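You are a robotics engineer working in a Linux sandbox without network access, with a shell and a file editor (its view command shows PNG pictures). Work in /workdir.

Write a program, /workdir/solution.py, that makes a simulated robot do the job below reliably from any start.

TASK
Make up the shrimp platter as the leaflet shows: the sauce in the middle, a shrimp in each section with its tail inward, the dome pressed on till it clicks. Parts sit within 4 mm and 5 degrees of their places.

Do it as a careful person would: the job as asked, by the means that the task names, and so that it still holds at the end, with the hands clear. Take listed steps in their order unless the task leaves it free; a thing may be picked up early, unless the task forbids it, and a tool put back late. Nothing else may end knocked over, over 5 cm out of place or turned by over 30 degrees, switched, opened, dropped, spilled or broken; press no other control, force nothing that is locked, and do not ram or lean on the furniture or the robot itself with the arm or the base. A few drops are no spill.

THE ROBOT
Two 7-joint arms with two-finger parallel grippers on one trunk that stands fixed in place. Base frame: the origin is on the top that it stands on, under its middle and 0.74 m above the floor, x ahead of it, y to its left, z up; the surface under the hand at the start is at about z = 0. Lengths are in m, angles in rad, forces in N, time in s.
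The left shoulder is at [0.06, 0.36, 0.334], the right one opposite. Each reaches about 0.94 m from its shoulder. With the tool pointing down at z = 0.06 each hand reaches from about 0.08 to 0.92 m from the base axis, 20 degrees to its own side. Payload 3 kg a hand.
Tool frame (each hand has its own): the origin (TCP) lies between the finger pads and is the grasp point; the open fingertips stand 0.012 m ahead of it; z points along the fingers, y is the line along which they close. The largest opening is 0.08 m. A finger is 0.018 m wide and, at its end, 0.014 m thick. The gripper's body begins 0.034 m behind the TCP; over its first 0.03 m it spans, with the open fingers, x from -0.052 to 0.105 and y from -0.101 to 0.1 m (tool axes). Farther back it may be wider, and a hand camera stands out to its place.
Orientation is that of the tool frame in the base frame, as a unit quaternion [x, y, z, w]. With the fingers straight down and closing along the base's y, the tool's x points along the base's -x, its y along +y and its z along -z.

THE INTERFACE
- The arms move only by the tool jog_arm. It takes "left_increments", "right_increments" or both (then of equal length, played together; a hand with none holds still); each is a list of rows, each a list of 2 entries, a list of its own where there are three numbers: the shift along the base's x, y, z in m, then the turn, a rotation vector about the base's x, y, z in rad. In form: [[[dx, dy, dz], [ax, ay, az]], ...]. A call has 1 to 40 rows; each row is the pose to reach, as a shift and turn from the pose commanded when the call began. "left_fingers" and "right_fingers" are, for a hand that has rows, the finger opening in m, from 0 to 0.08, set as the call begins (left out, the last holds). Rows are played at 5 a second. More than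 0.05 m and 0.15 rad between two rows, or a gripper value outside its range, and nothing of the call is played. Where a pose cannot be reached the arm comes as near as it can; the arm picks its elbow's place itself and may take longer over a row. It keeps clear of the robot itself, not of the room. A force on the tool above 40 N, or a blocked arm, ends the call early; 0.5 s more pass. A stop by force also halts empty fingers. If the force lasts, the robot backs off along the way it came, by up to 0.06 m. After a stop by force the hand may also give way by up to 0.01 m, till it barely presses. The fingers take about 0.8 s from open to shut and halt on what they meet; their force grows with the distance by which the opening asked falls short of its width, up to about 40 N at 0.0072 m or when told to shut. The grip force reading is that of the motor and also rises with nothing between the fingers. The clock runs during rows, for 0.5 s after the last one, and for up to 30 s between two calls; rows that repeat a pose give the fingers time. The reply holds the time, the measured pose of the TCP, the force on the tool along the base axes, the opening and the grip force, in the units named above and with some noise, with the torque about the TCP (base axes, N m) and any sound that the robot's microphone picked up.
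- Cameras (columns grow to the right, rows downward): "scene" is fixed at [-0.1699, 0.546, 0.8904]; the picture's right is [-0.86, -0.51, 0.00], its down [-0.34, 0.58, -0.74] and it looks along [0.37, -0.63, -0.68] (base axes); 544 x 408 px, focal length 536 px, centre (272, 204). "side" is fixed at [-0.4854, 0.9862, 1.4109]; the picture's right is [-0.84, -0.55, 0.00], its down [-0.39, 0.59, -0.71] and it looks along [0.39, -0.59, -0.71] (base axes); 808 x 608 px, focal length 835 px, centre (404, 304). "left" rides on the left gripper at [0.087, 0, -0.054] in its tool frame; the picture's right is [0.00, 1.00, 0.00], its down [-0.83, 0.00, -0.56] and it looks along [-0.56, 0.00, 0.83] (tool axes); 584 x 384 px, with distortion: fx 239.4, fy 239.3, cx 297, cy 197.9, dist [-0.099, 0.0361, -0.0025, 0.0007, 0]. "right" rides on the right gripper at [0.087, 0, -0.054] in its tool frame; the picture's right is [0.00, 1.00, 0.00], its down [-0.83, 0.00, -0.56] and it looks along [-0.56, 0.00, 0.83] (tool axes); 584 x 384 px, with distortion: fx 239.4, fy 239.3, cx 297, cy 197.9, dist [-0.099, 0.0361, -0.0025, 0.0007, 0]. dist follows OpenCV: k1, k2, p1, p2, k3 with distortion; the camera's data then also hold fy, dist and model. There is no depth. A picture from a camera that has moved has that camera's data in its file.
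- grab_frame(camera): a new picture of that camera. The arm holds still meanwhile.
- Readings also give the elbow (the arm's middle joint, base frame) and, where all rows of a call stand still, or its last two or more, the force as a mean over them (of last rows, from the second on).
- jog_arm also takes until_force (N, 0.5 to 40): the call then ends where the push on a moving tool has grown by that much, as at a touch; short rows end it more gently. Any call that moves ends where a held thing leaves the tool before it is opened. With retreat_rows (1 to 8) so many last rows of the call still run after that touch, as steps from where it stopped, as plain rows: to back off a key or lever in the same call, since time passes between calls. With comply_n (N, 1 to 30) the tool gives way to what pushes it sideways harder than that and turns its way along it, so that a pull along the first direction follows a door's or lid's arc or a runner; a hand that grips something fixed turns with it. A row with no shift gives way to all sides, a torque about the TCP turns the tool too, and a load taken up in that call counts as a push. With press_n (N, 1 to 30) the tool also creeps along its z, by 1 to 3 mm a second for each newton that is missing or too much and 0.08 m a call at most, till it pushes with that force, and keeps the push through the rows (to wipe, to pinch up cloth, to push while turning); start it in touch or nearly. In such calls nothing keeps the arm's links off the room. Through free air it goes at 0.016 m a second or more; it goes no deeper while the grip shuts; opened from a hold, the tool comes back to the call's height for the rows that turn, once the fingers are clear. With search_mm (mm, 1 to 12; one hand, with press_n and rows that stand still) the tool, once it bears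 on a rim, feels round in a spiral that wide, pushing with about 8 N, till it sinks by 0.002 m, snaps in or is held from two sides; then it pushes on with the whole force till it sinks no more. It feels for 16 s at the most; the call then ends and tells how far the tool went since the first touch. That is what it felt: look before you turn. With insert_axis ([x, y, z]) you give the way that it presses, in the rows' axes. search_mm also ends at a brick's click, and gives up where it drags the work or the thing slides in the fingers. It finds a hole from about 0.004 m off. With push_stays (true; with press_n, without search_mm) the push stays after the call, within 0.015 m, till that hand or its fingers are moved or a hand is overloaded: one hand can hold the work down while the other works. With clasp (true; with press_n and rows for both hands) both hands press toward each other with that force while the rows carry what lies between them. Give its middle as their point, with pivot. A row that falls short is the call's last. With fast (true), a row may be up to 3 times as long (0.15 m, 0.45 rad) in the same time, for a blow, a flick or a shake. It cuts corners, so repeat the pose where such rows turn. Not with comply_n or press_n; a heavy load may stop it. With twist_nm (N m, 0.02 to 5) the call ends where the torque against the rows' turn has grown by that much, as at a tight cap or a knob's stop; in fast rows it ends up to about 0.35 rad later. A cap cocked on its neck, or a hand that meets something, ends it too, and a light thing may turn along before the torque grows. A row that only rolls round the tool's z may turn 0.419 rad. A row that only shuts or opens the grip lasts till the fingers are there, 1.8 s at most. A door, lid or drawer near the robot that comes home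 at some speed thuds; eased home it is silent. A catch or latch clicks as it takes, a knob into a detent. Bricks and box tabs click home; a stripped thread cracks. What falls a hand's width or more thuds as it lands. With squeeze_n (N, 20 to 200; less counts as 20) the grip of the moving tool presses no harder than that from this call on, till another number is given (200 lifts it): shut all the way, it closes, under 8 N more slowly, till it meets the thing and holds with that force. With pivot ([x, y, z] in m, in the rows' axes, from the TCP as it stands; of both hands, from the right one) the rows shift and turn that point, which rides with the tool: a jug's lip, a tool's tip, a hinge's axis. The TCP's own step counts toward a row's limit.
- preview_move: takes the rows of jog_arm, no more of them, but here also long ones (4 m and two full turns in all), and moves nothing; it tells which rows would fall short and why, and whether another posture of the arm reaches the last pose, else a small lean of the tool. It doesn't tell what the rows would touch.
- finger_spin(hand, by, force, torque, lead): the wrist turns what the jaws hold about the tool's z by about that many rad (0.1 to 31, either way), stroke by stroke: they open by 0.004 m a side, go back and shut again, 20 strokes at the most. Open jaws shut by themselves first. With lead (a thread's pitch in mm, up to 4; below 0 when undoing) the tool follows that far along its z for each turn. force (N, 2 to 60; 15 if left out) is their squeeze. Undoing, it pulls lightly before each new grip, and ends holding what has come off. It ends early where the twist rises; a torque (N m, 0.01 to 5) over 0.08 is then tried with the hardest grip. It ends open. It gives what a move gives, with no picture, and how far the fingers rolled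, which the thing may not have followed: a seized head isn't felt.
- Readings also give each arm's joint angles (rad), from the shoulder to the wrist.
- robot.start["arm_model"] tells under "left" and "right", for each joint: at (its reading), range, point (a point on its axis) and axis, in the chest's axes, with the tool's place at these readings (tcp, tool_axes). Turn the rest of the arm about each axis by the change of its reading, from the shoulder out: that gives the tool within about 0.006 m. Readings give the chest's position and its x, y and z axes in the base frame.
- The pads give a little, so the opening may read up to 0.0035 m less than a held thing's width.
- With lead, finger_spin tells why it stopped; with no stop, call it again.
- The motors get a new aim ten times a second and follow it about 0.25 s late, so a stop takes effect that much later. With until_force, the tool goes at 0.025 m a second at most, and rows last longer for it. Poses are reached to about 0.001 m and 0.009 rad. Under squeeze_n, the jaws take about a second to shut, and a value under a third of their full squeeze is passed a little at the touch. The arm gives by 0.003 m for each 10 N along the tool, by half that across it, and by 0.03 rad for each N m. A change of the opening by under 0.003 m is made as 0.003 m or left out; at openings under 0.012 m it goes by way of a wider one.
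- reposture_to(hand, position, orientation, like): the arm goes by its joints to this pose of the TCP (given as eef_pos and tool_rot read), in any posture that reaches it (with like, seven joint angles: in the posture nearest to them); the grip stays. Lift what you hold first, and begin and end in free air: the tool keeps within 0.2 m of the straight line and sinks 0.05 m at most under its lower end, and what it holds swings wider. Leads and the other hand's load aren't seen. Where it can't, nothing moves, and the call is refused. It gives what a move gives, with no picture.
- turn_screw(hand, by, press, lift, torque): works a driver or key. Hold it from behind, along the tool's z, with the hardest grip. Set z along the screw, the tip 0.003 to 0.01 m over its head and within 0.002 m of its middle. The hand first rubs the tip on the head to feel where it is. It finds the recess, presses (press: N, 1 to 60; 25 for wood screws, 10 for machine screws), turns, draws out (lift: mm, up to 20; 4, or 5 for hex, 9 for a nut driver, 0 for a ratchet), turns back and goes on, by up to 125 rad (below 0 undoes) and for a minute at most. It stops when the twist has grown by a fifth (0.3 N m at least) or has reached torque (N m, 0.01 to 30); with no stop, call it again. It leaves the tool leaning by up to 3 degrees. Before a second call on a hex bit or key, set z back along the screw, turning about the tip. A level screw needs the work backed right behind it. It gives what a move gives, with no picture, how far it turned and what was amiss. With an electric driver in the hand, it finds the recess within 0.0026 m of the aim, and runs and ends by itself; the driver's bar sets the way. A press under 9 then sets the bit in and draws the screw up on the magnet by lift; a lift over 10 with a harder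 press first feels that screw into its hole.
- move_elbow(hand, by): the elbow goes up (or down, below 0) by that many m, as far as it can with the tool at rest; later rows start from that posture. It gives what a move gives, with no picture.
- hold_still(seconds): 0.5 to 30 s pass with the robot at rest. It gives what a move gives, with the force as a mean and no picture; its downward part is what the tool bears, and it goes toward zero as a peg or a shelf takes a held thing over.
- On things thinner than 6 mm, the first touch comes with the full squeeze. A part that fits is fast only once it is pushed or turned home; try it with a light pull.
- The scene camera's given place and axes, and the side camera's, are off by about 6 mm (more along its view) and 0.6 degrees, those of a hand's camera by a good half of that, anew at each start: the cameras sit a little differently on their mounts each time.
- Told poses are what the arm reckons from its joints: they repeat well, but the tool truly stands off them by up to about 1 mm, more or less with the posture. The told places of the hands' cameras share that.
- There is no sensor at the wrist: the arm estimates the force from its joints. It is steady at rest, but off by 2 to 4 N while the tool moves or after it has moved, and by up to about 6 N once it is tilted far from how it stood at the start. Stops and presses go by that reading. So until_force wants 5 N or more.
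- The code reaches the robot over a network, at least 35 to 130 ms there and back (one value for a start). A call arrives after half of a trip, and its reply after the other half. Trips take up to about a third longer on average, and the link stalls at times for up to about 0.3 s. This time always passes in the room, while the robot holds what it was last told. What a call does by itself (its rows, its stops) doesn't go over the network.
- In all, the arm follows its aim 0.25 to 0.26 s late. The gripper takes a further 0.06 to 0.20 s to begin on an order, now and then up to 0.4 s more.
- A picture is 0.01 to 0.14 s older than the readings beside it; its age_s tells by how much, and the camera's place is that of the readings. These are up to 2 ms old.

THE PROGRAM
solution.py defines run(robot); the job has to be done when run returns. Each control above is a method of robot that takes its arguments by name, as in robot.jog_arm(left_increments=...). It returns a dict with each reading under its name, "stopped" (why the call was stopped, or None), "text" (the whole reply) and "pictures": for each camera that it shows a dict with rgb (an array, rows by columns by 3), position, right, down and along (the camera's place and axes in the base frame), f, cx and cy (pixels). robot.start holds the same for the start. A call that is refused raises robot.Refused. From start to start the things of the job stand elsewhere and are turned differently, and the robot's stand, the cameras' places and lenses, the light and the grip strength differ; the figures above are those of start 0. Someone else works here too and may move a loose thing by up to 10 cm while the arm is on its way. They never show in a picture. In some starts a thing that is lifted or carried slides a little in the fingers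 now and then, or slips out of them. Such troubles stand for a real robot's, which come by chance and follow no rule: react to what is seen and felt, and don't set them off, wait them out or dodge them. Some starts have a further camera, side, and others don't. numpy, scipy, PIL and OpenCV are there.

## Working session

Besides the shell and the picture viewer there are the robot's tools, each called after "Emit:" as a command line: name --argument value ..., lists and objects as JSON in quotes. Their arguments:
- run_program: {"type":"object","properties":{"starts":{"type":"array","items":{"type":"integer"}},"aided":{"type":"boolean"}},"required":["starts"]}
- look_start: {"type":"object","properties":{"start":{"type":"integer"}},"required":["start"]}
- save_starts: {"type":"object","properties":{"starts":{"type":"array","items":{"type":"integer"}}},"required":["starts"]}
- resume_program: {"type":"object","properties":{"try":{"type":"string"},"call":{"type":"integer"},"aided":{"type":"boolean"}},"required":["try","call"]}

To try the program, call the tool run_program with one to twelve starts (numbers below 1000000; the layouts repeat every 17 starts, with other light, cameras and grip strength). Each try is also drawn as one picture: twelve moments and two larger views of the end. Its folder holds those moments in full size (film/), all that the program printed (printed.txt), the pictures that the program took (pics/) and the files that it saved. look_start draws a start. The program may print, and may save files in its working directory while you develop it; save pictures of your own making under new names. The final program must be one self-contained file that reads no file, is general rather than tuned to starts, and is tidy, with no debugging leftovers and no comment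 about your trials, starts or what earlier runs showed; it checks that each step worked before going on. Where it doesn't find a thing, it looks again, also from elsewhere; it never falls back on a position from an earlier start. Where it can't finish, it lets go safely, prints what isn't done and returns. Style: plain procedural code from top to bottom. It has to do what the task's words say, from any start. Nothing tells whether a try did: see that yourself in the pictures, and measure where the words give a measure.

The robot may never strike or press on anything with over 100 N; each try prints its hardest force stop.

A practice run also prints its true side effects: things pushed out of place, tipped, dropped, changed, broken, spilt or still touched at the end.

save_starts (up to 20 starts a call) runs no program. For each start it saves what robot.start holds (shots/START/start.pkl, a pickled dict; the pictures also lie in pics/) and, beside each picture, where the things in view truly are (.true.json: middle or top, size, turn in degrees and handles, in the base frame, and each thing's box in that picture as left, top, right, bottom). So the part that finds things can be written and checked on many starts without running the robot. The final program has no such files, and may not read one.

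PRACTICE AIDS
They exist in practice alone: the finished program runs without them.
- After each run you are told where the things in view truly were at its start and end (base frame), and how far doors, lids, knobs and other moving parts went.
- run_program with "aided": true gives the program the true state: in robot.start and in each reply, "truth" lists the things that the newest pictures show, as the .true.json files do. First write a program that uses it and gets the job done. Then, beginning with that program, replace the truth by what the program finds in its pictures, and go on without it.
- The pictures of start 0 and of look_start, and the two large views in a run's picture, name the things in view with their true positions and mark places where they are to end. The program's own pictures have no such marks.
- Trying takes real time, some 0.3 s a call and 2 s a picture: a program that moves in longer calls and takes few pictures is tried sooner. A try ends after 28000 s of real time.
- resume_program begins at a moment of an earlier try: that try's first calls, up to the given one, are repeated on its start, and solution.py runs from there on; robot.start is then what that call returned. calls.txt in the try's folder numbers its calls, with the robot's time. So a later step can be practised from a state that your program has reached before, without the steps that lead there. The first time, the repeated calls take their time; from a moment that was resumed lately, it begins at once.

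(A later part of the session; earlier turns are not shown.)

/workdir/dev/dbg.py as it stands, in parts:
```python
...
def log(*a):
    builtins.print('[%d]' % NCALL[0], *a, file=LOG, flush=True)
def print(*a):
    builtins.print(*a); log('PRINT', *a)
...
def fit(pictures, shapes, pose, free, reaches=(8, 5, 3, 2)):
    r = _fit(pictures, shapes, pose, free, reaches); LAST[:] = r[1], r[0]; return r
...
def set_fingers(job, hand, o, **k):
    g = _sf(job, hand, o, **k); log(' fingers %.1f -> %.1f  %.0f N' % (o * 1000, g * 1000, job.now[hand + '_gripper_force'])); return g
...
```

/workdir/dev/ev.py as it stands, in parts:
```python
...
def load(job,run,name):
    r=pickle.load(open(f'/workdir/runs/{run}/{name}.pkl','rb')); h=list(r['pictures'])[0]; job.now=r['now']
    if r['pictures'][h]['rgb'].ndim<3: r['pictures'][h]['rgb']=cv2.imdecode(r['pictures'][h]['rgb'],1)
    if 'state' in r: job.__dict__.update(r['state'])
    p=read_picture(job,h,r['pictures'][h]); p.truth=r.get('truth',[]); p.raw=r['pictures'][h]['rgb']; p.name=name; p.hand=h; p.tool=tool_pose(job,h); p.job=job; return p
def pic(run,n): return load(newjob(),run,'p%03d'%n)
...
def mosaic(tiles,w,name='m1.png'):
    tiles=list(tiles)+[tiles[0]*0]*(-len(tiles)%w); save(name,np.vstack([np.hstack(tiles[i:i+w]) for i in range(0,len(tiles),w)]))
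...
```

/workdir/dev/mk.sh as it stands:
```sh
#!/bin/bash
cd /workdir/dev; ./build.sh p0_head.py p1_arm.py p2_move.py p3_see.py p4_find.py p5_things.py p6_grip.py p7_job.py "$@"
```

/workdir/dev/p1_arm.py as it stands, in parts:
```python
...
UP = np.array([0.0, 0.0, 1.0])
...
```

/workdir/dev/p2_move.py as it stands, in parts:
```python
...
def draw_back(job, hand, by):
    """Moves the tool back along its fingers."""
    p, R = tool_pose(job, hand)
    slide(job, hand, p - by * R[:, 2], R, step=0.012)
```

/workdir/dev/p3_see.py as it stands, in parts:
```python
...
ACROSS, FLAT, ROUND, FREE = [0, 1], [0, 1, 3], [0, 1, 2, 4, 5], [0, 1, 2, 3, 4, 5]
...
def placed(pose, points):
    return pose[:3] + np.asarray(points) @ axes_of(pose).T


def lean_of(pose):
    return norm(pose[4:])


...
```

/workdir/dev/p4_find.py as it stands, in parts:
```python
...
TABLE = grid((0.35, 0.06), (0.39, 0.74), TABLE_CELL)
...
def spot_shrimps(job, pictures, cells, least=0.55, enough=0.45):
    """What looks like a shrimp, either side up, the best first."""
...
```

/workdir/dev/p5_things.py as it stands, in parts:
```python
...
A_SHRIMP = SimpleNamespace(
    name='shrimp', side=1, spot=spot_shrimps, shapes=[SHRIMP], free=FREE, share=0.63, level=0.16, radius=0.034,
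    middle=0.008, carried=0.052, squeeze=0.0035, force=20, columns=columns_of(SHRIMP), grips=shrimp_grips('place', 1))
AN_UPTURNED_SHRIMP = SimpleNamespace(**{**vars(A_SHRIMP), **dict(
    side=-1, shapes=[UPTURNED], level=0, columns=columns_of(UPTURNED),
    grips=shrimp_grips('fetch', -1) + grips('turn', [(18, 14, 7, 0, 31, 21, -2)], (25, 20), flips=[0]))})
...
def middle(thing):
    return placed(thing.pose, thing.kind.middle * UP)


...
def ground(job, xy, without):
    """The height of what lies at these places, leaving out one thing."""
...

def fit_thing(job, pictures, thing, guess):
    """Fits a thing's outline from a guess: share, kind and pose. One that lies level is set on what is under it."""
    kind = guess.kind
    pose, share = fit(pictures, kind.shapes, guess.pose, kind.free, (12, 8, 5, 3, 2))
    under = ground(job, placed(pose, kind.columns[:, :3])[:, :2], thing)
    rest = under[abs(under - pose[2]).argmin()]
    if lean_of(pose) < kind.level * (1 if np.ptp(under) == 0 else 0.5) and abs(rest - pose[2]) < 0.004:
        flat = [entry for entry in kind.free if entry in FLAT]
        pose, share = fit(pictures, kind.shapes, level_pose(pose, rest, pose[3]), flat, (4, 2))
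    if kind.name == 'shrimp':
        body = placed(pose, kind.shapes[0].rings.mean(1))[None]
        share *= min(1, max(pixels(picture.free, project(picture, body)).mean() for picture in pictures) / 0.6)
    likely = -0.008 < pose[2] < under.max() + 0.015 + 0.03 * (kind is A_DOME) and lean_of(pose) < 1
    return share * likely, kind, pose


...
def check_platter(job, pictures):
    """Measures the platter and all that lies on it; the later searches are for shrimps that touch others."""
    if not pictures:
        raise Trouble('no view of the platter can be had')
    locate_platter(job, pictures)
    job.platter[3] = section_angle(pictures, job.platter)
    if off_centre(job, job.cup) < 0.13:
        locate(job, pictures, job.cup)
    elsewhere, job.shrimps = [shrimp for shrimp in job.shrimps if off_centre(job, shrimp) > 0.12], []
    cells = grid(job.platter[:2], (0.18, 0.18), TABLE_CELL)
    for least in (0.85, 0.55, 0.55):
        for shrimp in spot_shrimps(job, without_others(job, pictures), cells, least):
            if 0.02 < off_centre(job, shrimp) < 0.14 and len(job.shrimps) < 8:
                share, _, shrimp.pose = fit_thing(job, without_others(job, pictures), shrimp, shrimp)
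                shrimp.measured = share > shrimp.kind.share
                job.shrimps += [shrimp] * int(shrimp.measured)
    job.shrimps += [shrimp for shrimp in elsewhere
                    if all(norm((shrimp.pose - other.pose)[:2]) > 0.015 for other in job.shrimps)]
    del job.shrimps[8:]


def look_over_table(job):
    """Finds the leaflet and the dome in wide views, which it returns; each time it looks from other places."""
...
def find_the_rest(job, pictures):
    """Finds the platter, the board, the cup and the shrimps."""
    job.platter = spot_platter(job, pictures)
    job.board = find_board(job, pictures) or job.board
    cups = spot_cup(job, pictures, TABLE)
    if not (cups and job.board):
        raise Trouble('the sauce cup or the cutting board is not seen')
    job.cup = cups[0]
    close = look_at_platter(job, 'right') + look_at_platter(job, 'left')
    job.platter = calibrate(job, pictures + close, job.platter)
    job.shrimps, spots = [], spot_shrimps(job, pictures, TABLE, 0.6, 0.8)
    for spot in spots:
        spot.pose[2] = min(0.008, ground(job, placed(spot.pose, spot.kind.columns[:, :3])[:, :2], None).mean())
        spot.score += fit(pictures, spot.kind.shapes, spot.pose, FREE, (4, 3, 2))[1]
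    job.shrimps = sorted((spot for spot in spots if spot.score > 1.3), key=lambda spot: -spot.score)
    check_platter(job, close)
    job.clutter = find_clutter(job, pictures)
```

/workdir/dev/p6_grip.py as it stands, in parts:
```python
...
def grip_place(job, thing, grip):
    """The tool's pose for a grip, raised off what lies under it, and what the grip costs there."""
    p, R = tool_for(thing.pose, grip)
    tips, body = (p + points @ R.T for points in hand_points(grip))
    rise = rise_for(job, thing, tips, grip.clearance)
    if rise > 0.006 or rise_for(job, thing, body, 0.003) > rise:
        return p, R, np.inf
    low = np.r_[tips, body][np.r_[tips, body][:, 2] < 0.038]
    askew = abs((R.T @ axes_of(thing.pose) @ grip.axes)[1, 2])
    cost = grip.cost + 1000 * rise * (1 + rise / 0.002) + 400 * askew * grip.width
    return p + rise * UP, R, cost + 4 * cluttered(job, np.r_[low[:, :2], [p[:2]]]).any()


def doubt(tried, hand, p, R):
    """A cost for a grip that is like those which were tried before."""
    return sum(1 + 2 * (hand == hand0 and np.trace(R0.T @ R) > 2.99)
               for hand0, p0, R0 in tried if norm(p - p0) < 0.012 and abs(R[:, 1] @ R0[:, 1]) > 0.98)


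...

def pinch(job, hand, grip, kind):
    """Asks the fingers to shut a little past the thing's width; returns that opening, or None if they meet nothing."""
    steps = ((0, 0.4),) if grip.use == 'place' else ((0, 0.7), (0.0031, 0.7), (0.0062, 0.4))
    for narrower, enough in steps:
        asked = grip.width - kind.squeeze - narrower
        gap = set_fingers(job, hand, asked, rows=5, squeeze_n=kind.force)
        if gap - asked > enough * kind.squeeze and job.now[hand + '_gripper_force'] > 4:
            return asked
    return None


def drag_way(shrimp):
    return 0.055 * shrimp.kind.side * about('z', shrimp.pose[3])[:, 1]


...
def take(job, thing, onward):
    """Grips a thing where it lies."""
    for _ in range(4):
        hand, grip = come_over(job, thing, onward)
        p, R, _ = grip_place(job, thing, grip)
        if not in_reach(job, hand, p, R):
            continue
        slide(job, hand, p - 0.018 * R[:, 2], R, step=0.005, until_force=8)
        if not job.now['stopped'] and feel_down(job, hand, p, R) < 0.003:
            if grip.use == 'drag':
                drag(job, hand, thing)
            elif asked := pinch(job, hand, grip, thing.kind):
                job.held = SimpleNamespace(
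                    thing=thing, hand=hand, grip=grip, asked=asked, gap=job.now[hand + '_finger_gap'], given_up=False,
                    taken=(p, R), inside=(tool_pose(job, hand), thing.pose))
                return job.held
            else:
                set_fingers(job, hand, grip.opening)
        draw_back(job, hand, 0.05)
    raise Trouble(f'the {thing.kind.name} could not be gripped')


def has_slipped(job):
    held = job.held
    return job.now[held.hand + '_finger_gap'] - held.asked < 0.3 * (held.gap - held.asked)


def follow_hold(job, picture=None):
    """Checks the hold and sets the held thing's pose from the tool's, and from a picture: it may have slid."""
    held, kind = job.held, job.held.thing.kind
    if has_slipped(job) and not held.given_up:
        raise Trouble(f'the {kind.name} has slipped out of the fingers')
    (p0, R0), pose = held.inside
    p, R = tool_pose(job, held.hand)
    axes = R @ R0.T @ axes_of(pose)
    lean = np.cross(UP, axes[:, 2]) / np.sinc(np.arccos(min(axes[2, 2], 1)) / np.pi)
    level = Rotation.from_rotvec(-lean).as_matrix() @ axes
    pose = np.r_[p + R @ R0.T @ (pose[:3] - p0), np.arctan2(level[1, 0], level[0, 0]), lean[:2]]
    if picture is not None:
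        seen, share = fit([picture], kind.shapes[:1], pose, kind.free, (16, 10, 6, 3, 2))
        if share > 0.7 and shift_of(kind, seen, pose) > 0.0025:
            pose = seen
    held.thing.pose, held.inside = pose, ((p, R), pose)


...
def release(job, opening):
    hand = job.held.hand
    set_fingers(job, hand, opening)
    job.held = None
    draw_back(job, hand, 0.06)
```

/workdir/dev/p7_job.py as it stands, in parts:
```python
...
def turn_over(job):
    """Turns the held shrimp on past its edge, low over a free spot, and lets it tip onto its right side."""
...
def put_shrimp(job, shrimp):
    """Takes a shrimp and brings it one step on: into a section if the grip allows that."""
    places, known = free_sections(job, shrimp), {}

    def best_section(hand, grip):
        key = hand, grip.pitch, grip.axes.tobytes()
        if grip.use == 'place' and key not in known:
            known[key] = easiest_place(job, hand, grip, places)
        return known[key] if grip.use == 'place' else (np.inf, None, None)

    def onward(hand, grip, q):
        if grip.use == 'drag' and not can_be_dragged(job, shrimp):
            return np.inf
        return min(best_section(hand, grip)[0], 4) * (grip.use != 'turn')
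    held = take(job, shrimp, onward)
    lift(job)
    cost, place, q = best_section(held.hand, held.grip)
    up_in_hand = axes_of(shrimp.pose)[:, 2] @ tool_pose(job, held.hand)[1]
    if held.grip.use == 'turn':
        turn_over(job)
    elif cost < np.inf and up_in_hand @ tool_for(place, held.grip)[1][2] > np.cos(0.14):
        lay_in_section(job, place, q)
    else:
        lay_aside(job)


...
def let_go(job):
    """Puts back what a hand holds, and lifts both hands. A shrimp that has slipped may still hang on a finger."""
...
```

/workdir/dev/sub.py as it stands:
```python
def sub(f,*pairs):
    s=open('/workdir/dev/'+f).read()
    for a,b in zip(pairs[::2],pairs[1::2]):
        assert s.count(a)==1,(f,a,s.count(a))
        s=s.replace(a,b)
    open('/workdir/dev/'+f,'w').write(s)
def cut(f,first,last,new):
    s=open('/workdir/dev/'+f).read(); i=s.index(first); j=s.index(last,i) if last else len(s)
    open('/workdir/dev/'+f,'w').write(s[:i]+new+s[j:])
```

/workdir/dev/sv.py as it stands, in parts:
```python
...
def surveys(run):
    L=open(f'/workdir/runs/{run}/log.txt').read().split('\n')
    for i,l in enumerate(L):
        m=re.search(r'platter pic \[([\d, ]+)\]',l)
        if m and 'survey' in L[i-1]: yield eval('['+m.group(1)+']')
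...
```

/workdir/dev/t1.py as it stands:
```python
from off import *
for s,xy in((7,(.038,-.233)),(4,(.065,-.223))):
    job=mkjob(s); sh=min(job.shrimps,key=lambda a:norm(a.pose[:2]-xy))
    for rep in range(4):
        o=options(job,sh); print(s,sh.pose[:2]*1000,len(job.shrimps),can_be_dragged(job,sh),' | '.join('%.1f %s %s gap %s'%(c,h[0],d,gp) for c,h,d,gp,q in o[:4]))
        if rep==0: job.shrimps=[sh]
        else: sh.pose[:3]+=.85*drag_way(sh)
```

```bash
cd /workdir/dev && cat > /tmp/t.py <<'E'
exec(open('/workdir/dev/sv.py').read().split("if __name__")[0])
for run in sys.argv[1:]:
    ns=next(surveys(run)); job=pic(run,ns[-1]).job
    W=[load(job,run,'p%03d'%k) for k in range(max(0,ns[0]-6),ns[0])]; C=load(job,run,'p%03d'%(ns[-1]+1))
    for p in W: p.mount=job.mount[p.hand]
    T={}
    for p in W:
        for o in p.truth: T[tuple(np.round(o['centre'],3))]=o
    S=[o for o in T.values() if 'cooked' in o['name']]; out=[]
    for g in spot_shrimps(job,W,TABLE,0.6,0.8):
        o=min(S,key=lambda o:norm(middle(g)-o['centre']))
        r=[]
        for kind,dy in ((g.kind,0),(A_SHRIMP if g.kind is not A_SHRIMP else AN_UPTURNED_SHRIMP,np.pi)):
            p,s=fit(W,kind.shapes,g.pose+[0,0,0,dy,0,0],FREE,(4,3,2)); r.append((s,kind,p))
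        s,kind,p=max(r,key=lambda e:e[0]); e=(placed(p,0.008*UP)-o['centre'])*1000
        if norm(e)>30: out.append('[X %.2f %.2f %.2f]'%(g.score,r[0][0],r[1][0]))
        else: out.append('[%.2f/%.2f xy%.0f z%.0f l%.0f/%d%s]'%(r[0][0],r[1][0],norm(e[:2]),e[2],np.degrees(lean_of(p)),o['tilt'],' WRONG'*int((kind is A_SHRIMP)!=(o['tilt']<90))))
    print(run,' '.join(out),flush=True)
E
python /tmp/t.py 037_start217 037_start214 037_start222 037_start213 036_start14 036_start15 036_start16 2>&1 | cut -c1-330
```

```text
Traceback (most recent call last):
  File "/tmp/t.py", line 1, in <module>
    exec(open('/workdir/dev/sv.py').read().split("if __name__")[0])
    ~~~~^^^^^^^^^^^^^^^^^^^^^^^^^^^^^^^^^^^^^^^^^^^^^^^^^^^^^^^^^^^
  File "<string>", line 2, in <module>
ModuleNotFoundError: No module named 'ev'
```

```bash
cd /workdir/dev && PYTHONPATH=. python /tmp/t.py 037_start217 037_start214 037_start222 037_start213 036_start14 036_start15 036_start16 2>&1 | cut -c1-330
```

```text
Traceback (most recent call last):
  File "/tmp/t.py", line 1, in <module>
    exec(open('/workdir/dev/sv.py').read().split("if __name__")[0])
    ~~~~^^^^^^^^^^^^^^^^^^^^^^^^^^^^^^^^^^^^^^^^^^^^^^^^^^^^^^^^^^^
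  File "<string>", line 2, in <module>
  File "/workdir/dev/ev.py", line 2, in <module>
    exec(''.join(open('/workdir/dev/'+f).read() for f in ('p0_head.py','p1_arm.py','p2_move.py','p3_see.py','p4_find.py','p5_things.py','p6_grip.py','p7_job.py')))
    ~~~~^^^^^^^^^^^^^^^^^^^^^^^^^^^^^^^^^^^^^^^^^^^^^^^^^^^^^^^^^^^^^^^^^^^^^^^^^^^^^^^^^^^^^^^^^^^^^^^^^^^^^^^^^^^^^^^^^^^^^^^^^^^^^^^^^^^^^^^^^^^^^^^^^^^^^^^^^^^
  File "<string>", line 7, in <module>
ModuleNotFoundError: No module named 'cv2'
```

```bash
cd /workdir/dev && cp /tmp/t.py t1.py && python t1.py 037_start217 037_start214 037_start222 037_start213 036_start14 036_start15 036_start16 2>&1 | cut -c1-330
```

```text
037_start217 [0.94/0.63 xy2 z0 l4/0] [0.94/0.69 xy2 z-0 l5/0] [0.98/0.61 xy0 z1 l0/0] [0.94/0.67 xy0 z1 l0/0] [0.92/0.58 xy1 z0 l1/0] [0.92/0.62 xy2 z0 l4/0] [0.93/0.64 xy1 z-0 l16/17] [0.61/0.80 xy2 z-1 l23/18] [X 0.71 0.22 0.22] [X 0.66 0.42 0.41] [X 0.62 0.40 0.23] [X 0.62 0.44 0.40] [X 0.61 0.40 0.42] [0.36/0.26 xy24 z-7 l33
037_start214 [0.98/0.64 xy0 z-0 l1/0] [0.98/0.63 xy0 z-0 l2/0] [0.98/0.61 xy0 z-0 l4/0] [0.96/0.54 xy0 z0 l2/0] [0.95/0.63 xy0 z-0 l4/0] [0.97/0.61 xy1 z1 l2/0] [0.97/0.67 xy1 z-0 l3/0] [0.91/0.63 xy1 z-1 l19/19] [X 0.65 0.46 0.46] [X 0.62 0.39 0.30] [X 0.62 0.38 0.35] [X 0.62 0.35 0.37] [X 0.62 0.41 0.34] [X 0.62 0.39 0.43] [X 
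037_start222 [0.92/0.58 xy1 z0 l5/0] [0.92/0.55 xy2 z1 l4/0] [0.95/0.57 xy1 z2 l5/0] [0.94/0.55 xy1 z1 l5/0] [0.82/0.53 xy1 z2 l6/0] [0.85/0.59 xy2 z0 l16/18] [0.71/0.54 xy2 z1 l16/15] [0.86/0.58 xy2 z1 l14/16] [X 0.68 0.26 0.32] [X 0.66 0.29 0.23] [X 0.64 0.38 0.42] [X 0.62 0.41 0.39] [X 0.62 0.36 0.30] [X 0.61 0.35 0.28] [X 0.
037_start213 [0.93/0.60 xy1 z0 l3/0] [0.95/0.56 xy1 z1 l1/0] [0.94/0.62 xy2 z1 l4/0] [0.80/0.64 xy1 z-2 l5/0] [0.94/0.59 xy1 z0 l2/0] [0.86/0.61 xy1 z0 l19/19] [0.93/0.62 xy2 z1 l13/13] [0.94/0.54 xy1 z1 l38/36] [X 0.69 0.57 0.25] [X 0.67 0.40 0.37] [X 0.64 0.28 0.33] [X 0.64 0.37 0.39] [X 0.64 0.26 0.19] [X 0.63 0.37 0.37] [X 0
036_start14 [0.97/0.65 xy1 z0 l3/0] [0.98/0.66 xy1 z1 l2/0] [0.95/0.65 xy1 z1 l2/0] [0.97/0.56 xy0 z2 l1/0] [0.96/0.66 xy1 z0 l4/0] [0.98/0.63 xy1 z1 l2/0] [0.90/0.66 xy1 z0 l16/15] [0.88/0.59 xy2 z-0 l12/12] [X 0.65 0.36 0.20] [X 0.63 0.46 0.44] [X 0.63 0.38 0.40] [X 0.62 0.29 0.29] [X 0.61 0.36 0.34] [X 0.60 0.36 0.38]
036_start15 [0.91/0.61 xy0 z-0 l7/0] [0.91/0.61 xy1 z-0 l6/0] [0.91/0.64 xy1 z-0 l6/0] [0.95/0.61 xy2 z-0 l4/0] [0.91/0.61 xy1 z-1 l5/0] [0.96/0.60 xy1 z-0 l2/0] [0.94/0.64 xy1 z1 l2/0] [0.83/0.56 xy3 z1 l26/25] [X 0.70 0.51 0.15] [X 0.67 0.30 0.31] [X 0.67 0.42 0.40] [X 0.66 0.34 0.32] [X 0.65 0.30 0.28] [X 0.63 0.38 0.42] [X 0
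036_start16 [0.95/0.58 xy1 z1 l1/0] [0.98/0.60 xy0 z1 l2/0] [0.94/0.61 xy1 z1 l1/0] [0.97/0.57 xy0 z1 l5/0] [0.89/0.58 xy1 z0 l2/0] [1.00/0.58 xy1 z0 l3/0] [0.93/0.61 xy1 z0 l4/0] [0.98/0.66 xy1 z-0 l3/0] [X 0.68 0.16 0.10] [X 0.62 0.37 0.34] [X 0.62 0.45 0.35] [X 0.61 0.42 0.43] [X 0.60 0.42 0.44] [X 0.60 0.36 0.35]
```

```bash
cd /workdir/dev && cat > /tmp/e.py <<'E'
import sys; sys.path.insert(0,'/workdir/dev')
from sub import *
sub('p5_things.py','''def fit_thing(job, pictures, thing, guess):
    """Fits a thing's outline from a guess: share, kind and pose. One that lies level is set on what is under it."""
    kind = guess.kind
    pose, share = fit(pictures, kind.shapes, guess.pose, kind.free, (12, 8, 5, 3, 2))
''','''def fit_thing(job, pictures, thing, guess, reaches=(12, 8, 5, 3, 2)):
    """Fits a thing's outline from a guess: share, kind and pose. One that lies level is set on what is under it.

    A shrimp that was only spotted may lie the other side up.
    """
    ways = [(guess.kind, guess.pose)]
    if guess.kind.name == 'shrimp' and not guess.measured:
        ways.append((AN_UPTURNED_SHRIMP if guess.kind is A_SHRIMP else A_SHRIMP, guess.pose + [0, 0, 0, np.pi, 0, 0]))
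    pose, share, kind = max(((*fit(pictures, kind.shapes, pose, kind.free, reaches), kind) for kind, pose in ways),
                            key=lambda entry: entry[1])
''',
"share, _, shrimp.pose = fit_thing(job, without","share, shrimp.kind, shrimp.pose = fit_thing(job, without",
"""        spot.pose[2] = min(0.008, ground(job, placed(spot.pose, spot.kind.columns[:, :3])[:, :2], None).mean())
        spot.score += fit(pictures, spot.kind.shapes, spot.pose, FREE, (4, 3, 2))[1]
""","""        share, spot.kind, spot.pose = fit_thing(job, pictures, spot, spot, (4, 3, 2))
        spot.score += share
""")
E
python /tmp/e.py; cat > exp.py <<'E'

def make_up_platter(job):
    pictures = look_over_table(job); find_the_rest(job, pictures)
    for shrimp, F in zip(sorted(job.shrimps, key=lambda s: norm(s.pose[:2]-job.board.middle)), (32, 28, 26, 24, 23, 22, 21, 20)):
        try:
            held = take(job, shrimp, lambda h, g, q: 0)
            out = []
            for k in range(2):
                g = set_fingers(job, held.hand, 0.0, rows=6, squeeze_n=F)
                out.append('%.1f %.1f %r' % (g * 1000, job.now[held.hand + '_gripper_force'], job.now.get('heard', '')))
            print('F', F, shrimp.pose[:2] * 1000, held.grip.point * 1000, out)
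            release(job, held.grip.opening)
        except Trouble as e:
            print('F', F, e); let_go(job)
E
./mk.sh dbg.py exp.py; python sv.py 037_start217 037_start222 2>&1 | tail -12 | cut -c1-200
```

```text
037_start217 6 8 of 8 s0 s2 s2 s1 s1 s2 s1 s2 t14
037_start217 32 8 of 8 M0 M1 s1 s0 s1 s2 s1 s2 t14
037_start217 57 8 of 8 M1 M1 M1 M1 s2 s1 s1 s2 t15
037_start217 74 8 of 8 M1 M1 M1 M1 s2 s2 s1 s2 t14
037_start217 87 8 of 8 M1 M1 M1 M1 s1 s2 s1 s2 t15
037_start222 6 8 of 8 s1 s0 s1 s1 s2 s2 s1 s2 t13
037_start222 20 8 of 8 s1 s0 s1 s1 s1 s1 s2 s2 t13
```

Emit:
run_program --starts '[16]' --aided true

```text
start 16: the program ran to its end; ended at 277 s after 182 calls; force stops 0; side effects: none; picture: runs/038_start16/film.png
truly, at the start (base frame, m): blue shrimp platter middle [0.368, 0.13, 0.012], turned -90.0 degrees; cocktail sauce cup middle [0.395, -0.056, 0.026], turned -81.0 degrees; cooked shrimp middle [0.246, -0.076, 0.016], turned -99.0 degrees; cooked shrimp middle [0.418, -0.151, 0.016], turned 123.0 degrees; cooked shrimp middle [0.116, -0.026, 0.008], turned -91.0 degrees; cooked shrimp middle [0.184, -0.227, 0.008], turned -54.0 degrees; cooked shrimp middle [0.273, -0.262, 0.016], turned 164.0 degrees; cooked shrimp middle [0.191, 0.087, 0.008], turned 102.0 degrees; cooked shrimp middle [0.345, -0.123, 0.016], turned 2.0 degrees; cooked shrimp middle [0.452, -0.373, 0.008], turned 128.0 degrees; clear platter dome middle [0.43, 0.464, 0.042], turned 119.0 degrees; shrimp platter leaflet middle [0.629, -0.205, 0.133], turned -92.0 degrees; blue cutting board middle [0.358, -0.16, 0.004], turned -90.0 degrees; chicken piece middle [0.367, -0.36, 0.02], turned -97.0 degrees
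truly, at the end (base frame, m): blue shrimp platter middle [0.368, 0.13, 0.012], turned -90.0 degrees; cocktail sauce cup middle [0.395, -0.056, 0.026], turned -81.0 degrees; cooked shrimp middle [0.247, -0.077, 0.016], turned -97.0 degrees; cooked shrimp middle [0.418, -0.151, 0.016], turned 123.0 degrees; cooked shrimp middle [0.116, -0.026, 0.008], turned -93.0 degrees; cooked shrimp middle [0.183, -0.228, 0.008], turned -51.0 degrees; cooked shrimp middle [0.327, -0.232, 0.016], turned 137.0 degrees; cooked shrimp middle [0.191, 0.087, 0.008], turned 102.0 degrees; cooked shrimp middle [0.345, -0.123, 0.016], turned 3.0 degrees; cooked shrimp middle [0.451, -0.373, 0.008], turned 127.0 degrees; clear platter dome middle [0.43, 0.464, 0.042], turned 119.0 degrees; blue cutting board middle [0.358, -0.16, 0.004], turned -90.0 degrees; sausage piece middle [0.245, -0.36, 0.02], turned -106.0 degrees
truly, parts that move: small cooker dial turns from 0 (shut) to 180 (open) degrees: 0 at the start, 0 to 0 on the way, 0 at the end
F 32 [ 344.5 -122.8] [-3.5  7.   7. ] ["19.4 28.2 ''", "19.4 27.7 ''"]
F 28 [ 418.7 -151.5] [-3.5  7.   7. ] ["19.2 27.6 ''", "19.2 27.6 ''"]
F 26 [ 273.5 -261.8] [-3.5  7.   7. ] ["19.7 21.0 ''", "19.7 21.7 ''"]
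F 24 [246.4 -77.1] [-3.5  7.   7. ] ["19.7 21.8 ''", "19.7 21.0 ''"]
F 23 [ 183.2 -228.6] [ 18. -11.   7.] ["17.0 20.5 ''", "17.0 20.3 ''"]
F 22 [ 451.6 -373.1] [-3.5  7.   7. ] ["19.7 21.4 ''", "19.7 21.5 ''"]
F 21 [114.7 -27.1] [ 18. -14.   7.] ["17.3 19.7 ''", "17.3 20.1 ''"]
F 20 [191.4  87. ] [-3.5  7.   7. ] ["20.0 17.3 ''", "19.7 17.3 ''"]
The shrimp platter is made up and its dome has clicked home.
VERDICT  cup 187.9 z26 156.7/38/0 200.1/-147/0 213.7/42/0 320.8/84/0 278.6/-133/0 99.4/-78/0 168.2/93/0 424.2/-143/0 dome 339.7 z42
calls 182 pics 28 time 277 cpu 24
```

```bash
cd /workdir/dev && cat > /tmp/e.py <<'E'
import sys; sys.path.insert(0,'/workdir/dev')
from sub import *
cut('p6_grip.py','def pinch','def drag_way','''def pinch(job, hand, grip, kind):
    """Asks the fingers to shut past the thing's width; returns that opening, or None if they meet nothing."""
    for narrower in (0, 0.004)[:1 if grip.use == 'place' else 2]:
        asked = max(grip.width - kind.squeeze - narrower, 0.007)
        gap = set_fingers(job, hand, asked, rows=5, squeeze_n=kind.force)
        if gap - asked > 0.4 * kind.squeeze and job.now[hand + '_gripper_force'] > 4:
            return asked
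    return None


''')
sub('p5_things.py','squeeze=0.0035','squeeze=0.007')
sub('p6_grip.py',"400 * askew * grip.width","4000 * askew ** 2 * grip.width",
'''    return sum(1 + 2 * (hand == hand0 and np.trace(R0.T @ R) > 2.99)
               for hand0, p0, R0 in tried if norm(p - p0) < 0.012 and abs(R[:, 1] @ R0[:, 1]) > 0.98)
''','''    return sum(1 + (hand == hand0 and np.trace(R0.T @ R) > 2.98)
               for hand0, p0, R0 in tried if norm(p - p0) < 0.016 and abs(R[:, 1] @ R0[:, 1]) > 0.96)


def mistrust(job):
    """The last grip has failed: it counts as three tries."""
    job.tried += job.tried[-1:] * 2
''',
'''            else:
                set_fingers(job, hand, grip.opening)
        draw_back(job, hand, 0.05)
''','''            else:
                set_fingers(job, hand, grip.opening)
                mistrust(job)
        draw_back(job, hand, 0.05)
''',
'''    if has_slipped(job) and not held.given_up:
''','''    if has_slipped(job) and not held.given_up:
        mistrust(job)
''')
sub('p7_job.py',"""    if held.grip.use == 'turn':
        turn_over(job)
    elif cost < np.inf and up_in_hand""","""    exact = abs(job.now[held.hand + '_finger_gap'] - held.grip.width) < 0.0012
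    if held.grip.use == 'turn':
        turn_over(job)
    elif exact and cost < np.inf and up_in_hand""")
E
python /tmp/e.py; cat >> dbg.py <<'E'
_lift = lift
def lift(job):
    try: _lift(job)
    finally: log(' lifted gap %.1f %.0f N' % (job.now[job.held.hand + '_finger_gap'] * 1000, job.now[job.held.hand + '_gripper_force']))
E
./mk.sh dbg.py; cat lg
```

```text
#!/bin/bash
# lg run from to [grep-pattern]
awk -F'[][]' -v a=$2 -v b=$3 '($2>=a && $2<=b)' /workdir/runs/$1/log.txt | grep -- "${4:-.}" | grep -v "fingers 80" | sed 's/ locate shrimp pic/ LS/; s/platter pic/PP/; s/ l0\.0)/)/; s/ tilt 0//g; s/choose shrimp/CH/; s/ *\[-3.5  7.   7. \]//; s/follow 0.26 //; s/ t [0-9.]* \[/ [/; s/in hand pic/IH/; s/; the commanded pose.*//; s/(the readings are.*//; s/REFUSED reposture_to/REF/; s/; nothing moved//; s/; looking again//; s/  */ /g; s/\(\.[0-9][0-9][0-9]\)[0-9]/\1/g' | cut -c1-${W:-170}
```

Emit:
run_program --starts '[217,214]' --aided true

```text
start 217: the program ran to its end; ended at 963 s after 645 calls; force stops 0; side effects: none; picture: runs/039_start217/film.png
truly, at the start (base frame, m): blue shrimp platter middle [0.382, 0.137, 0.012], turned -86.0 degrees; cocktail sauce cup middle [0.407, -0.088, 0.026], turned -178.0 degrees; cooked shrimp middle [0.208, -0.084, 0.016], turned 14.0 degrees; cooked shrimp middle [0.097, 0.087, 0.008], turned -14.0 degrees; cooked shrimp middle [0.189, -0.274, 0.014], turned 13.0 degrees; cooked shrimp middle [0.472, -0.322, 0.008], turned 15.0 degrees; cooked shrimp middle [0.216, -0.159, 0.016], turned 144.0 degrees; cooked shrimp middle [0.34, -0.255, 0.016], turned -11.0 degrees; cooked shrimp middle [0.451, -0.164, 0.016], turned 4.0 degrees; cooked shrimp middle [0.492, -0.231, 0.012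], turned -95.0 degrees; clear platter dome middle [0.334, 0.448, 0.042], turned 89.0 degrees; shrimp platter leaflet middle [0.639, -0.259, 0.133], turned -91.0 degrees; chicken piece middle [0.367, -0.36, 0.02], turned -97.0 degrees; blue cutting board middle [0.34, -0.174, 0.004], turned -91.0 degrees; chicken piece middle [0.367, -0.421, 0.02], turned -71.0 degrees; celery piece middle [0.306, -0.36, 0.017], turned -75.0 degrees
truly, at the end (base frame, m): blue shrimp platter middle [0.382, 0.137, 0.012], turned -86.0 degrees; cocktail sauce cup middle [0.382, 0.136, 0.025], turned -7.0 degrees; cooked shrimp middle [0.327, 0.069, 0.015], turned -132.0 degrees; cooked shrimp middle [0.295, 0.128, 0.015], turned -176.0 degrees; cooked shrimp middle [0.313, 0.191, 0.015], turned 138.0 degrees; cooked shrimp middle [0.372, 0.222, 0.015], turned 94.0 degrees; cooked shrimp middle [0.392, 0.05, 0.015], turned -84.0 degrees; cooked shrimp middle [0.451, 0.082, 0.015], turned -41.0 degrees; cooked shrimp middle [0.469, 0.147, 0.015], turned 4.0 degrees; cooked shrimp middle [0.435, 0.203, 0.015], turned 49.0 degrees; clear platter dome middle [0.382, 0.137, 0.056], turned 90.0 degrees; blue cutting board middle [0.34, -0.174, 0.004], turned -91.0 degrees
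truly, parts that move: small cooker dial turns from 0 (shut) to 180 (open) degrees: 0 at the start, 0 to 0 on the way, 0 at the end
something is in the way of the sauce cup; looking again
stopped (right hand): the held thing left the tool; the commanded pose is now the measured one; looking again
The shrimp platter is made up and its dome has clicked home.
VERDICT  cup 1.0 z25 1.3/-1/0 1.2/0/0 2.6/-1/0 2.4/0/0 2.1/2/0 2.3/0/0 2.1/0/0 2.5/0/0 dome 0.0 z56
calls 645 pics 100 time 963 cpu 98

start 214: the program ran to its end; ended at 624 s after 439 calls; force stops 0; side effects: none; picture: runs/039_start214/film.png
truly, at the start (base frame, m): blue shrimp platter middle [0.368, 0.08, 0.012], turned -90.0 degrees; cocktail sauce cup middle [0.466, -0.125, 0.026], turned -30.0 degrees; cooked shrimp middle [0.495, -0.216, 0.016], turned 66.0 degrees; cooked shrimp middle [0.268, -0.208, 0.016], turned 20.0 degrees; cooked shrimp middle [0.257, -0.344, 0.015], turned 19.0 degrees; cooked shrimp middle [0.095, -0.163, 0.008], turned -53.0 degrees; cooked shrimp middle [0.358, -0.208, 0.016], turned 10.0 degrees; cooked shrimp middle [0.389, -0.325, 0.016], turned -143.0 degrees; cooked shrimp middle [0.174, -0.085, 0.008], turned -87.0 degrees; cooked shrimp middle [0.476, -0.314, 0.016], turned 164.0 degrees; clear platter dome middle [0.421, 0.39, 0.042], turned 9.0 degrees; shrimp platter leaflet middle [0.642, -0.315, 0.133], turned -90.0 degrees; chicken piece middle [0.367, -0.41, 0.02], turned -97.0 degrees; blue cutting board middle [0.358, -0.21, 0.004], turned -90.0 degrees; chicken piece middle [0.367, -0.471, 0.02], turned -71.0 degrees; celery piece middle [0.306, -0.41, 0.017], turned -75.0 degrees
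truly, at the end (base frame, m): blue shrimp platter middle [0.368, 0.08, 0.012], turned -90.0 degrees; cocktail sauce cup middle [0.369, 0.079, 0.025], turned 150.0 degrees; cooked shrimp middle [0.308, 0.015, 0.015], turned -134.0 degrees; cooked shrimp middle [0.454, 0.083, 0.015], turned 0.0 degrees; cooked shrimp middle [0.366, 0.166, 0.015], turned 92.0 degrees; cooked shrimp middle [0.305, 0.139, 0.015], turned 137.0 degrees; cooked shrimp middle [0.431, 0.02, 0.015], turned -46.0 degrees; cooked shrimp middle [0.427, 0.142, 0.015], turned 46.0 degrees; cooked shrimp middle [0.282, 0.077, 0.015], turned -179.0 degrees; cooked shrimp middle [0.37, -0.006, 0.015], turned -90.0 degrees; clear platter dome middle [0.368, 0.08, 0.056], turned 9.0 degrees; blue cutting board middle [0.358, -0.21, 0.004], turned -90.0 degrees
truly, parts that move: third window sash turns from 0 (shut) to 80 (open) degrees: 0 at the start, 0 to 0 on the way, 0 at the end
The shrimp platter is made up and its dome has clicked home.
VERDICT  cup 1.4 z25 2.3/1/0 1.2/0/0 0.7/2/0 0.9/2/0 0.3/-1/0 1.1/1/0 1.2/1/0 0.7/0/0 dome 0.0 z56
calls 439 pics 64 time 624 cpu 42
```

```bash
cd /workdir/dev; W=150 ./lg 039_start217 0 2000 "choose\|PRINT\|STOP\|SHORT\|REFUSED\|REACH\|fingers 1\|lifted" | cut -c1-130 | head -80
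```

```text
[49] choose sauce cup (0.412 -0.086 0.006 y0.0) left place [ 0. 0. 21.5] op 76 dir 80 pitch 0 cost 0.0 rise 0.0 [ 0.9 0.4 0. 2.2 -
[61] lifted gap 55.4 15 N
[73] PRINT something is in the way of the sauce cup
[76] STOP reposture_to stopped (left hand): the held thing left the tool
[124] choose sauce cup (0.386 0.064 0.007 y0.0) right place [ 0. 0. 21.5] op 76 dir 160 pitch 0 cost 0.0 rise 0.0 [ 0.9 0.3 -0. 2.
[139] lifted gap 55.4 15 N
[156] CH (0.338 -0.254 0.008 y-10.9) left place op 30 dir -85 pitch 0 cost 0.0 rise 0.0 [ 1.1 0.7 0. 1.7 -0. 0.7 -2.1]
[171] fingers 13.0 -> 19.7 16 N
[172] lifted gap 19.7 16 N
[187] CH (0.449 -0.164 0.008 y4.6) left place op 30 dir -85 pitch 0 cost 0.0 rise 0.0 [ 0.9 0.6 0. 1.8 -0. 0.7 -2. ]
[198] fingers 13.0 -> 19.7 17 N
[199] lifted gap 19.7 16 N
[214] CH (0.216 -0.158 0.008 y144.3) left place op 30 dir 95 pitch 0 cost 0.0 rise 0.0 [ 1.3 0.4 0. 2.2 -0. 0.5 -2.4]
[225] fingers 13.0 -> 19.9 17 N
[226] lifted gap 19.9 16 N
[241] CH (0.487 -0.230 0.004 y-95.5 l21.7) right fetch [ 18. -11. 7.] op 31 dir -165 pitch 0 cost 5.0 rise 0.0 [0. 0.4 0.2 2.3 0. 
[255] fingers 14.0 -> 18.1 13 N
[256] lifted gap 18.1 13 N
[261] STOP reposture_to stopped (right hand): the held thing left the tool
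[261] PRINT stopped (right hand): the held thing left the tool
[322] CH (0.450 0.082 0.007 y-44.1) right place op 27 dir 95 pitch 0 follow 0.30 cost 1.5 rise 0.0 [ 0.8 0.5 0. 2.1 -0. 0.4 1.5]
[336] fingers 13.0 -> 19.7 16 N
[337] lifted gap 19.7 15 N
[347] CH (0.325 -0.105 0.008 y15.6) right place op 30 dir 95 pitch 0 cost 0.0 rise 0.0 [ 0.7 0. 0.1 2.8 -0. 0.3 0.4]
[358] fingers 13.0 -> 19.7 16 N
[359] lifted gap 19.7 17 N
[374] CH (0.207 -0.083 0.008 y13.8) left place op 30 dir 95 pitch 0 cost 0.0 rise 0.0 [ 1.2 0.2 0. 2.5 -0. 0.4 1.6]
[388] fingers 13.0 -> 19.9 16 N
[389] lifted gap 19.7 16 N
[405] CH (0.190 -0.273 0.005 y16.8 l16.6) left fetch op 30 dir -85 pitch 24 cost 7.3 rise 1.2 [ 1.1 0.6 0.2 1.9 -0. 0.6 -1.4]
[417] fingers 13.0 -> 16.8 13 N
[418] lifted gap 16.8 13 N
[427] CH (0.320 -0.100 0.008 y-54.1) right place op 30 dir -85 pitch 0 cost 0.0 rise 0.0 [ 0.8 0.1 0. 2.8 -0. 0.3 -1.5]
[436] CH (0.320 -0.103 0.008 y-39.9) right place op 30 dir -85 pitch 0 cost 0.0 rise 0.0 [ 0.8 0. -0. 2.8 0. 0.3 -1.7]
[446] fingers 13.0 -> 19.7 17 N
[447] lifted gap 19.7 17 N
[464] CH (0.470 -0.321 0.000 y16.3) right place op 27 dir 95 pitch 0 follow 0.30 cost 7.1 rise 2.5 [-0.2 0.2 0.3 2.7 0.2 0.4 -0.4]
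[477] fingers 13.0 -> 14.3 4 N
[479] CH (0.470 -0.323 0.000 y15.0) right fetch [19. -4. 7.] op 35 dir 60 pitch 0 cost 6.3 rise 0.0 [ 0.1 0.2 0. 2.6 -0. 0.3 0.4]
[491] fingers 16.0 -> 21.0 18 N
[492] lifted gap 21.0 17 N
[503] CH (0.320 -0.100 0.008 y113.3) right place op 30 dir 95 pitch 0 cost 0.0 rise 0.0 [ 0.9 0. -0.1 2.8 0. 0.3 -1.3]
[514] fingers 13.0 -> 19.9 16 N
[515] lifted gap 19.7 16 N
[530] CH (0.095 0.086 0.000 y-13.4) right place [-3.5 7. 6. ] op 30 dir 95 pitch -16 cost 2.8 rise 0.0 [ 0.5 0.4 0.8 2.5 -0. 0.4 1
[542] fingers 13.0 -> 20.4 16 N
[543] lifted gap 15.8 9 N
[554] CH (0.320 -0.100 0.008 y25.2) right place op 30 dir 95 pitch 0 cost 0.0 rise 0.0 [ 0.9 0. -0.1 2.8 0. 0.3 0.3]
[566] fingers 13.0 -> 19.9 16 N
[567] lifted gap 19.9 17 N
[610] choose dome (0.334 0.448 0.000 y0.0) left place [ 0. 0. 71.] op 56 dir 120 pitch -16 cost 1.3 rise 0.0 [ 0.2 -0.2 -0.6 2.8 -
[626] lifted gap 29.0 27 N
[640] STOP jog_arm 'snap' {'press_n': 26, 'insert_axis': [0, 0, -1]}
[643] SHORT 6.5 []
[645] PRINT The shrimp platter is made up and its dome has clicked home.
[645] PRINT VERDICT cup 1.0 z25 1.3/-1/0 1.2/0/0 2.6/-1/0 2.4/0/0 2.1/2/0 2.3/0/0 2.1/0/0 2.5/0/0 dome 0.0 z56
[645] PRINT calls 645 pics 100 time 963 cpu 98
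```

```bash
cd /workdir/dev && W=170 ./lg 039_start217 49 75 | head -30;  W=170 ./lg 037_start222 45 80 | head -30
```

```text
[49] PP [6, 7, 8, 9, 10, 11] (0.381 0.136 0.000 y0.0) [0.1 0. ] share 1.00
[49] found 8 upturned 0 platter (0.381 0.136 0.000 y4.8) board [ 344.7 -174.3] [254. 280.3] mount [-0.2 -0.6 -4.6 -3.7 -3.6 -0.7] [ 1. -3.7 -5.8 2.6 -3. 3.1]
[49] choose sauce cup (0.412 -0.086 0.006 y0.0) left place [ 0. 0. 21.5] op 76 dir 80 pitch 0 cost 0.0 rise 0.0 [ 0.9 0.4 0. 2.2 -0. 0.6 0.7]
[53] locate sauce cup pic [12] (0.407 -0.088 0.008 y0.0) moved 6.0 share 1.00 err [-0. -0.6 0. ] yaw 0.0 
[56] locate sauce cup pic [13] (0.407 -0.088 0.008 y0.0) moved 0.5 share 1.00 err [ 0.4 -0.7 0. ] yaw 0.0 
[59] feel 0.4 [-0.3 -0.1 -0.3] z 38.3 F [-1.1 0.1 0.6]
[60] fingers 51.0 -> 55.4 14 N
[61] lifted gap 55.4 15 N
[68] IH 14 sauce cup shift 43.2 lean 26.2 share 0.33 gap 55.0 | before err [-1.1 0.1 12.1] yaw 0.0 tilt 2 | seen err [-45.6 3.9 33.8] yaw 0.0 tilt 2
[68] PP [14] (0.381 0.136 0.000 y4.8) [0. 0.] share 0.69
[71] feel 13.4 [ 0.1 -0.1 -14. ] z 51.0 F [-0.3 -0.2 -0.3]
[73] feel 13.3 [ 0.1 0.2 -14. ] z 51.0 F [-0.8 0.2 -0.2]
[73] PRINT something is in the way of the sauce cup
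[45] PP [6, 7, 8, 9, 10] (0.538 0.190 0.000 y0.0) [0. 0.] share 0.92
[45] found 8 upturned 0 platter (0.538 0.190 0.000 y1.7) board [ 361. -106.] [252. 282.] mount [-1.6 0.8 1.7 -1.7 -0.3 0.5] [-2.5 -3.2 4.7 4.9 -3.1 5.1]
[45] choose sauce cup (0.452 -0.022 0.006 y0.0) left place [ 0. 0. 21.5] op 76 dir 120 pitch 0 cost 0.0 rise 0.0 [ 0.8 0.4 -0. 2.2 0. 0.5 1.3]
[50] locate sauce cup pic [11] (0.448 -0.026 0.008 y0.0) moved 6.3 share 1.00 err [0.6 0.1 0. ] yaw 0.0 
[53] locate sauce cup pic [12] (0.448 -0.026 0.008 y0.0) moved 0.4 share 1.00 err [0.3 0.3 0. ] yaw 0.0 
[56] feel 0.2 [-0.1 -0. 0.2] z 37.8 F [ 0.6 -0.2 -1.9]
[57] fingers 51.0 -> 55.4 20 N
[65] IH 13 sauce cup shift 5.9 APPLIED lean 3.0 share 0.75 gap 55.4 | before err [1.1 0.1 0.1] yaw 0.0 tilt 1 | seen err [-2.6 4.7 3.1] yaw 0.0 tilt 1
[65] PP [13] (0.538 0.190 0.000 y1.7) [0. 0.] share 0.84
[68] feel 13.6 [ -1.3 1.1 -14.5] z 48.8 F [-1.6 -0.1 0.1]
[70] feel 14.1 [ -0.8 0.6 -14.4] z 48.7 F [-1.3 0.3 0.1]
[70] PRINT something is in the way of the sauce cup
[78] feel 0.8 [-0.6 -0.5 -0.1] z 38.1 F [-0.1 1.2 -2.1]
[79] fingers 76.0 -> 76.0 0 N
```

```bash
cd /workdir/dev && grep -h "in hand pic" ../runs/0[23]*/log.txt | sed 's/in hand pic//; s/yaw 0.0//g; s/  */ /g' | grep "sauce" | cut -c1-140 | tail -42; cat > t1.py <<'E'
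from ev import *
T=[]
for run,n in (('039_start217',14),('037_start222',13),('039_start214',14),('037_start213',14)):
    a=pic(run,n); T.append(a.raw)
mosaic(T,2)
E
python t1.py; sed -n '/^CUP_LID/p;/^DOME_/p;/^PLATTER/p;/^FREE\|^ROUND\|^FLAT\|^ACROSS/p' p3_see.py
```

```text
[69] 13 sauce cup shift 0.8 lean 0.5 share 1.00 gap 55.3 | before err [-0.8 -0.3 0.3] tilt 1 | seen err [-0.2 -0.9 0.2] tilt 1
[77] 14 sauce cup shift 1.0 lean 0.3 share 1.00 gap 55.0 | before err [-0.6 -1. -0.2] tilt 0 | seen err [ 0.2 -1.1 -0.6] tilt 0
[71] 14 sauce cup shift 1.2 lean 0.2 share 1.00 gap 55.5 | before err [0.4 0.3 0.2] tilt 0 | seen err [ 0.9 -0.5 -0.6] tilt 0
[86] 15 sauce cup shift 0.6 lean 0.8 share 0.94 gap 55.4 | before err [ 0.2 0.2 -0.7] tilt 0 | seen err [ 0.6 -0.4 -0.7] tilt 0
[72] 14 sauce cup shift 1.3 lean 0.0 share 1.00 gap 55.0 | before err [ 1. 0.5 -0.2] tilt 0 | seen err [ 1.9 -0.2 -0.3] tilt 0
[74] 14 sauce cup shift 0.8 lean 0.6 share 1.00 gap 55.1 | before err [-0.7 -0. 0.5] tilt 0 | seen err [-0.3 -0.6 0.4] tilt 0
[71] 14 sauce cup shift 0.7 lean 0.2 share 1.00 gap 55.5 | before err [-0.4 0.3 0.1] tilt 0 | seen err [-0.5 0.1 -0.6] tilt 0
[71] 13 sauce cup shift 1.2 lean 0.5 share 1.00 gap 54.8 | before err [ 0.6 -0.6 -0. ] tilt 0 | seen err [ 0.5 0.3 -0.7] tilt 0
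[81] 14 sauce cup shift 1.1 lean 0.6 share 1.00 gap 55.7 | before err [-0.4 -0.5 -0.4] tilt 0 | seen err [-1. -1.4 -0.6] tilt 0
[72] 13 sauce cup shift 7.3 lean 14.8 share 0.48 gap 55.5 | before err [ 0.4 -0.6 0.3] tilt 0 | seen err [ 4.1 -12. -0.3] tilt 0
[69] 14 sauce cup shift 0.4 lean 0.4 share 1.00 gap 55.4 | before err [-0.1 -0.2 0.3] tilt 1 | seen err [-0.1 -0.4 0. ] tilt 1
[66] 13 sauce cup shift 1.4 lean 0.4 share 1.00 gap 55.1 | before err [-1.2 1.2 -0.6] tilt 0 | seen err [-0.5 0.2 -1. ] tilt 0
[68] 14 sauce cup shift 0.7 lean 0.5 share 1.00 gap 54.8 | before err [-0.2 0.1 -0.1] tilt 0 | seen err [ 0.4 0.3 -0.1] tilt 0
[128] 28 sauce cup shift 0.4 lean 0.3 share 1.00 gap 55.5 | before err [0.4 0.2 0. ] tilt 0 | seen err [ 0.1 0.1 -0.3] tilt 0
[72] 14 sauce cup shift 3.9 lean 2.4 share 0.68 gap 55.4 | before err [-0.1 -0.1 -0.2] tilt 0 | seen err [-1.3 -2.2 2.7] tilt 0
[75] 15 sauce cup shift 1.9 lean 0.7 share 1.00 gap 55.4 | before err [-0.5 -1.6 0.3] tilt 0 | seen err [-0.3 -3.2 0.3] tilt 0
[70] 13 sauce cup shift 0.3 lean 0.0 share 1.00 gap 55.7 | before err [-1.4 1. 0.7] tilt 0 | seen err [-1.2 1.1 0.5] tilt 0
[77] 14 sauce cup shift 1.8 lean 0.2 share 1.00 gap 55.4 | before err [-0.1 0.7 -0.4] tilt 0 | seen err [-0.3 -0.9 -0.8] tilt 0
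[68] 14 sauce cup shift 1.8 lean 0.2 share 1.00 gap 55.0 | before err [ 0.6 -0.6 0.2] tilt 0 | seen err [-0.1 -2.3 0. ] tilt 0
[65] 13 sauce cup shift 5.9 APPLIED lean 3.0 share 0.75 gap 55.4 | before err [1.1 0.1 0.1] tilt 1 | seen err [-2.6 4.7 3.1] tilt 1
[144] 27 sauce cup shift 1.6 lean 0.4 share 1.00 gap 55.4 | before err [ 0.9 -0.2 0.2] tilt 0 | seen err [ 1.4 1.2 -0.3] tilt 0
[77] 14 sauce cup shift 2.1 lean 0.1 share 1.00 gap 55.4 | before err [-0.4 0.9 0.2] tilt 0 | seen err [ 0.1 -1. -0.4] tilt 0
[68] 14 sauce cup shift 43.2 lean 26.2 share 0.33 gap 55.0 | before err [-1.1 0.1 12.1] tilt 2 | seen err [-45.6 3.9 33.8] tilt 2
[150] 29 sauce cup shift 1.4 lean 0.1 share 1.00 gap 55.4 | before err [-1. -0.5 0.1] tilt 0 | seen err [-1.6 -1.5 -0.8] tilt 0
PLATTER = SimpleNamespace(rings=circles((0.120, 0), (0.134, 0.014), (0.120, 0.024)), tone='blue', step=0.15)
CUP_LID = SimpleNamespace(rings=circles((0.0277, 0.0363), (0.0277, 0.0368)), tone='white', step=0.1)
DOME_RIM = SimpleNamespace(rings=circles((0.130, 0), (0.130, 0.007)), tone='white', step=0.04)
DOME_KNOB = SimpleNamespace(rings=circles((0.013, 0.066), (0.015, 0.084)), tone='white', step=0.06)
ACROSS, FLAT, ROUND, FREE = [0, 1], [0, 1, 3], [0, 1, 2, 4, 5], [0, 1, 2, 3, 4, 5]
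```

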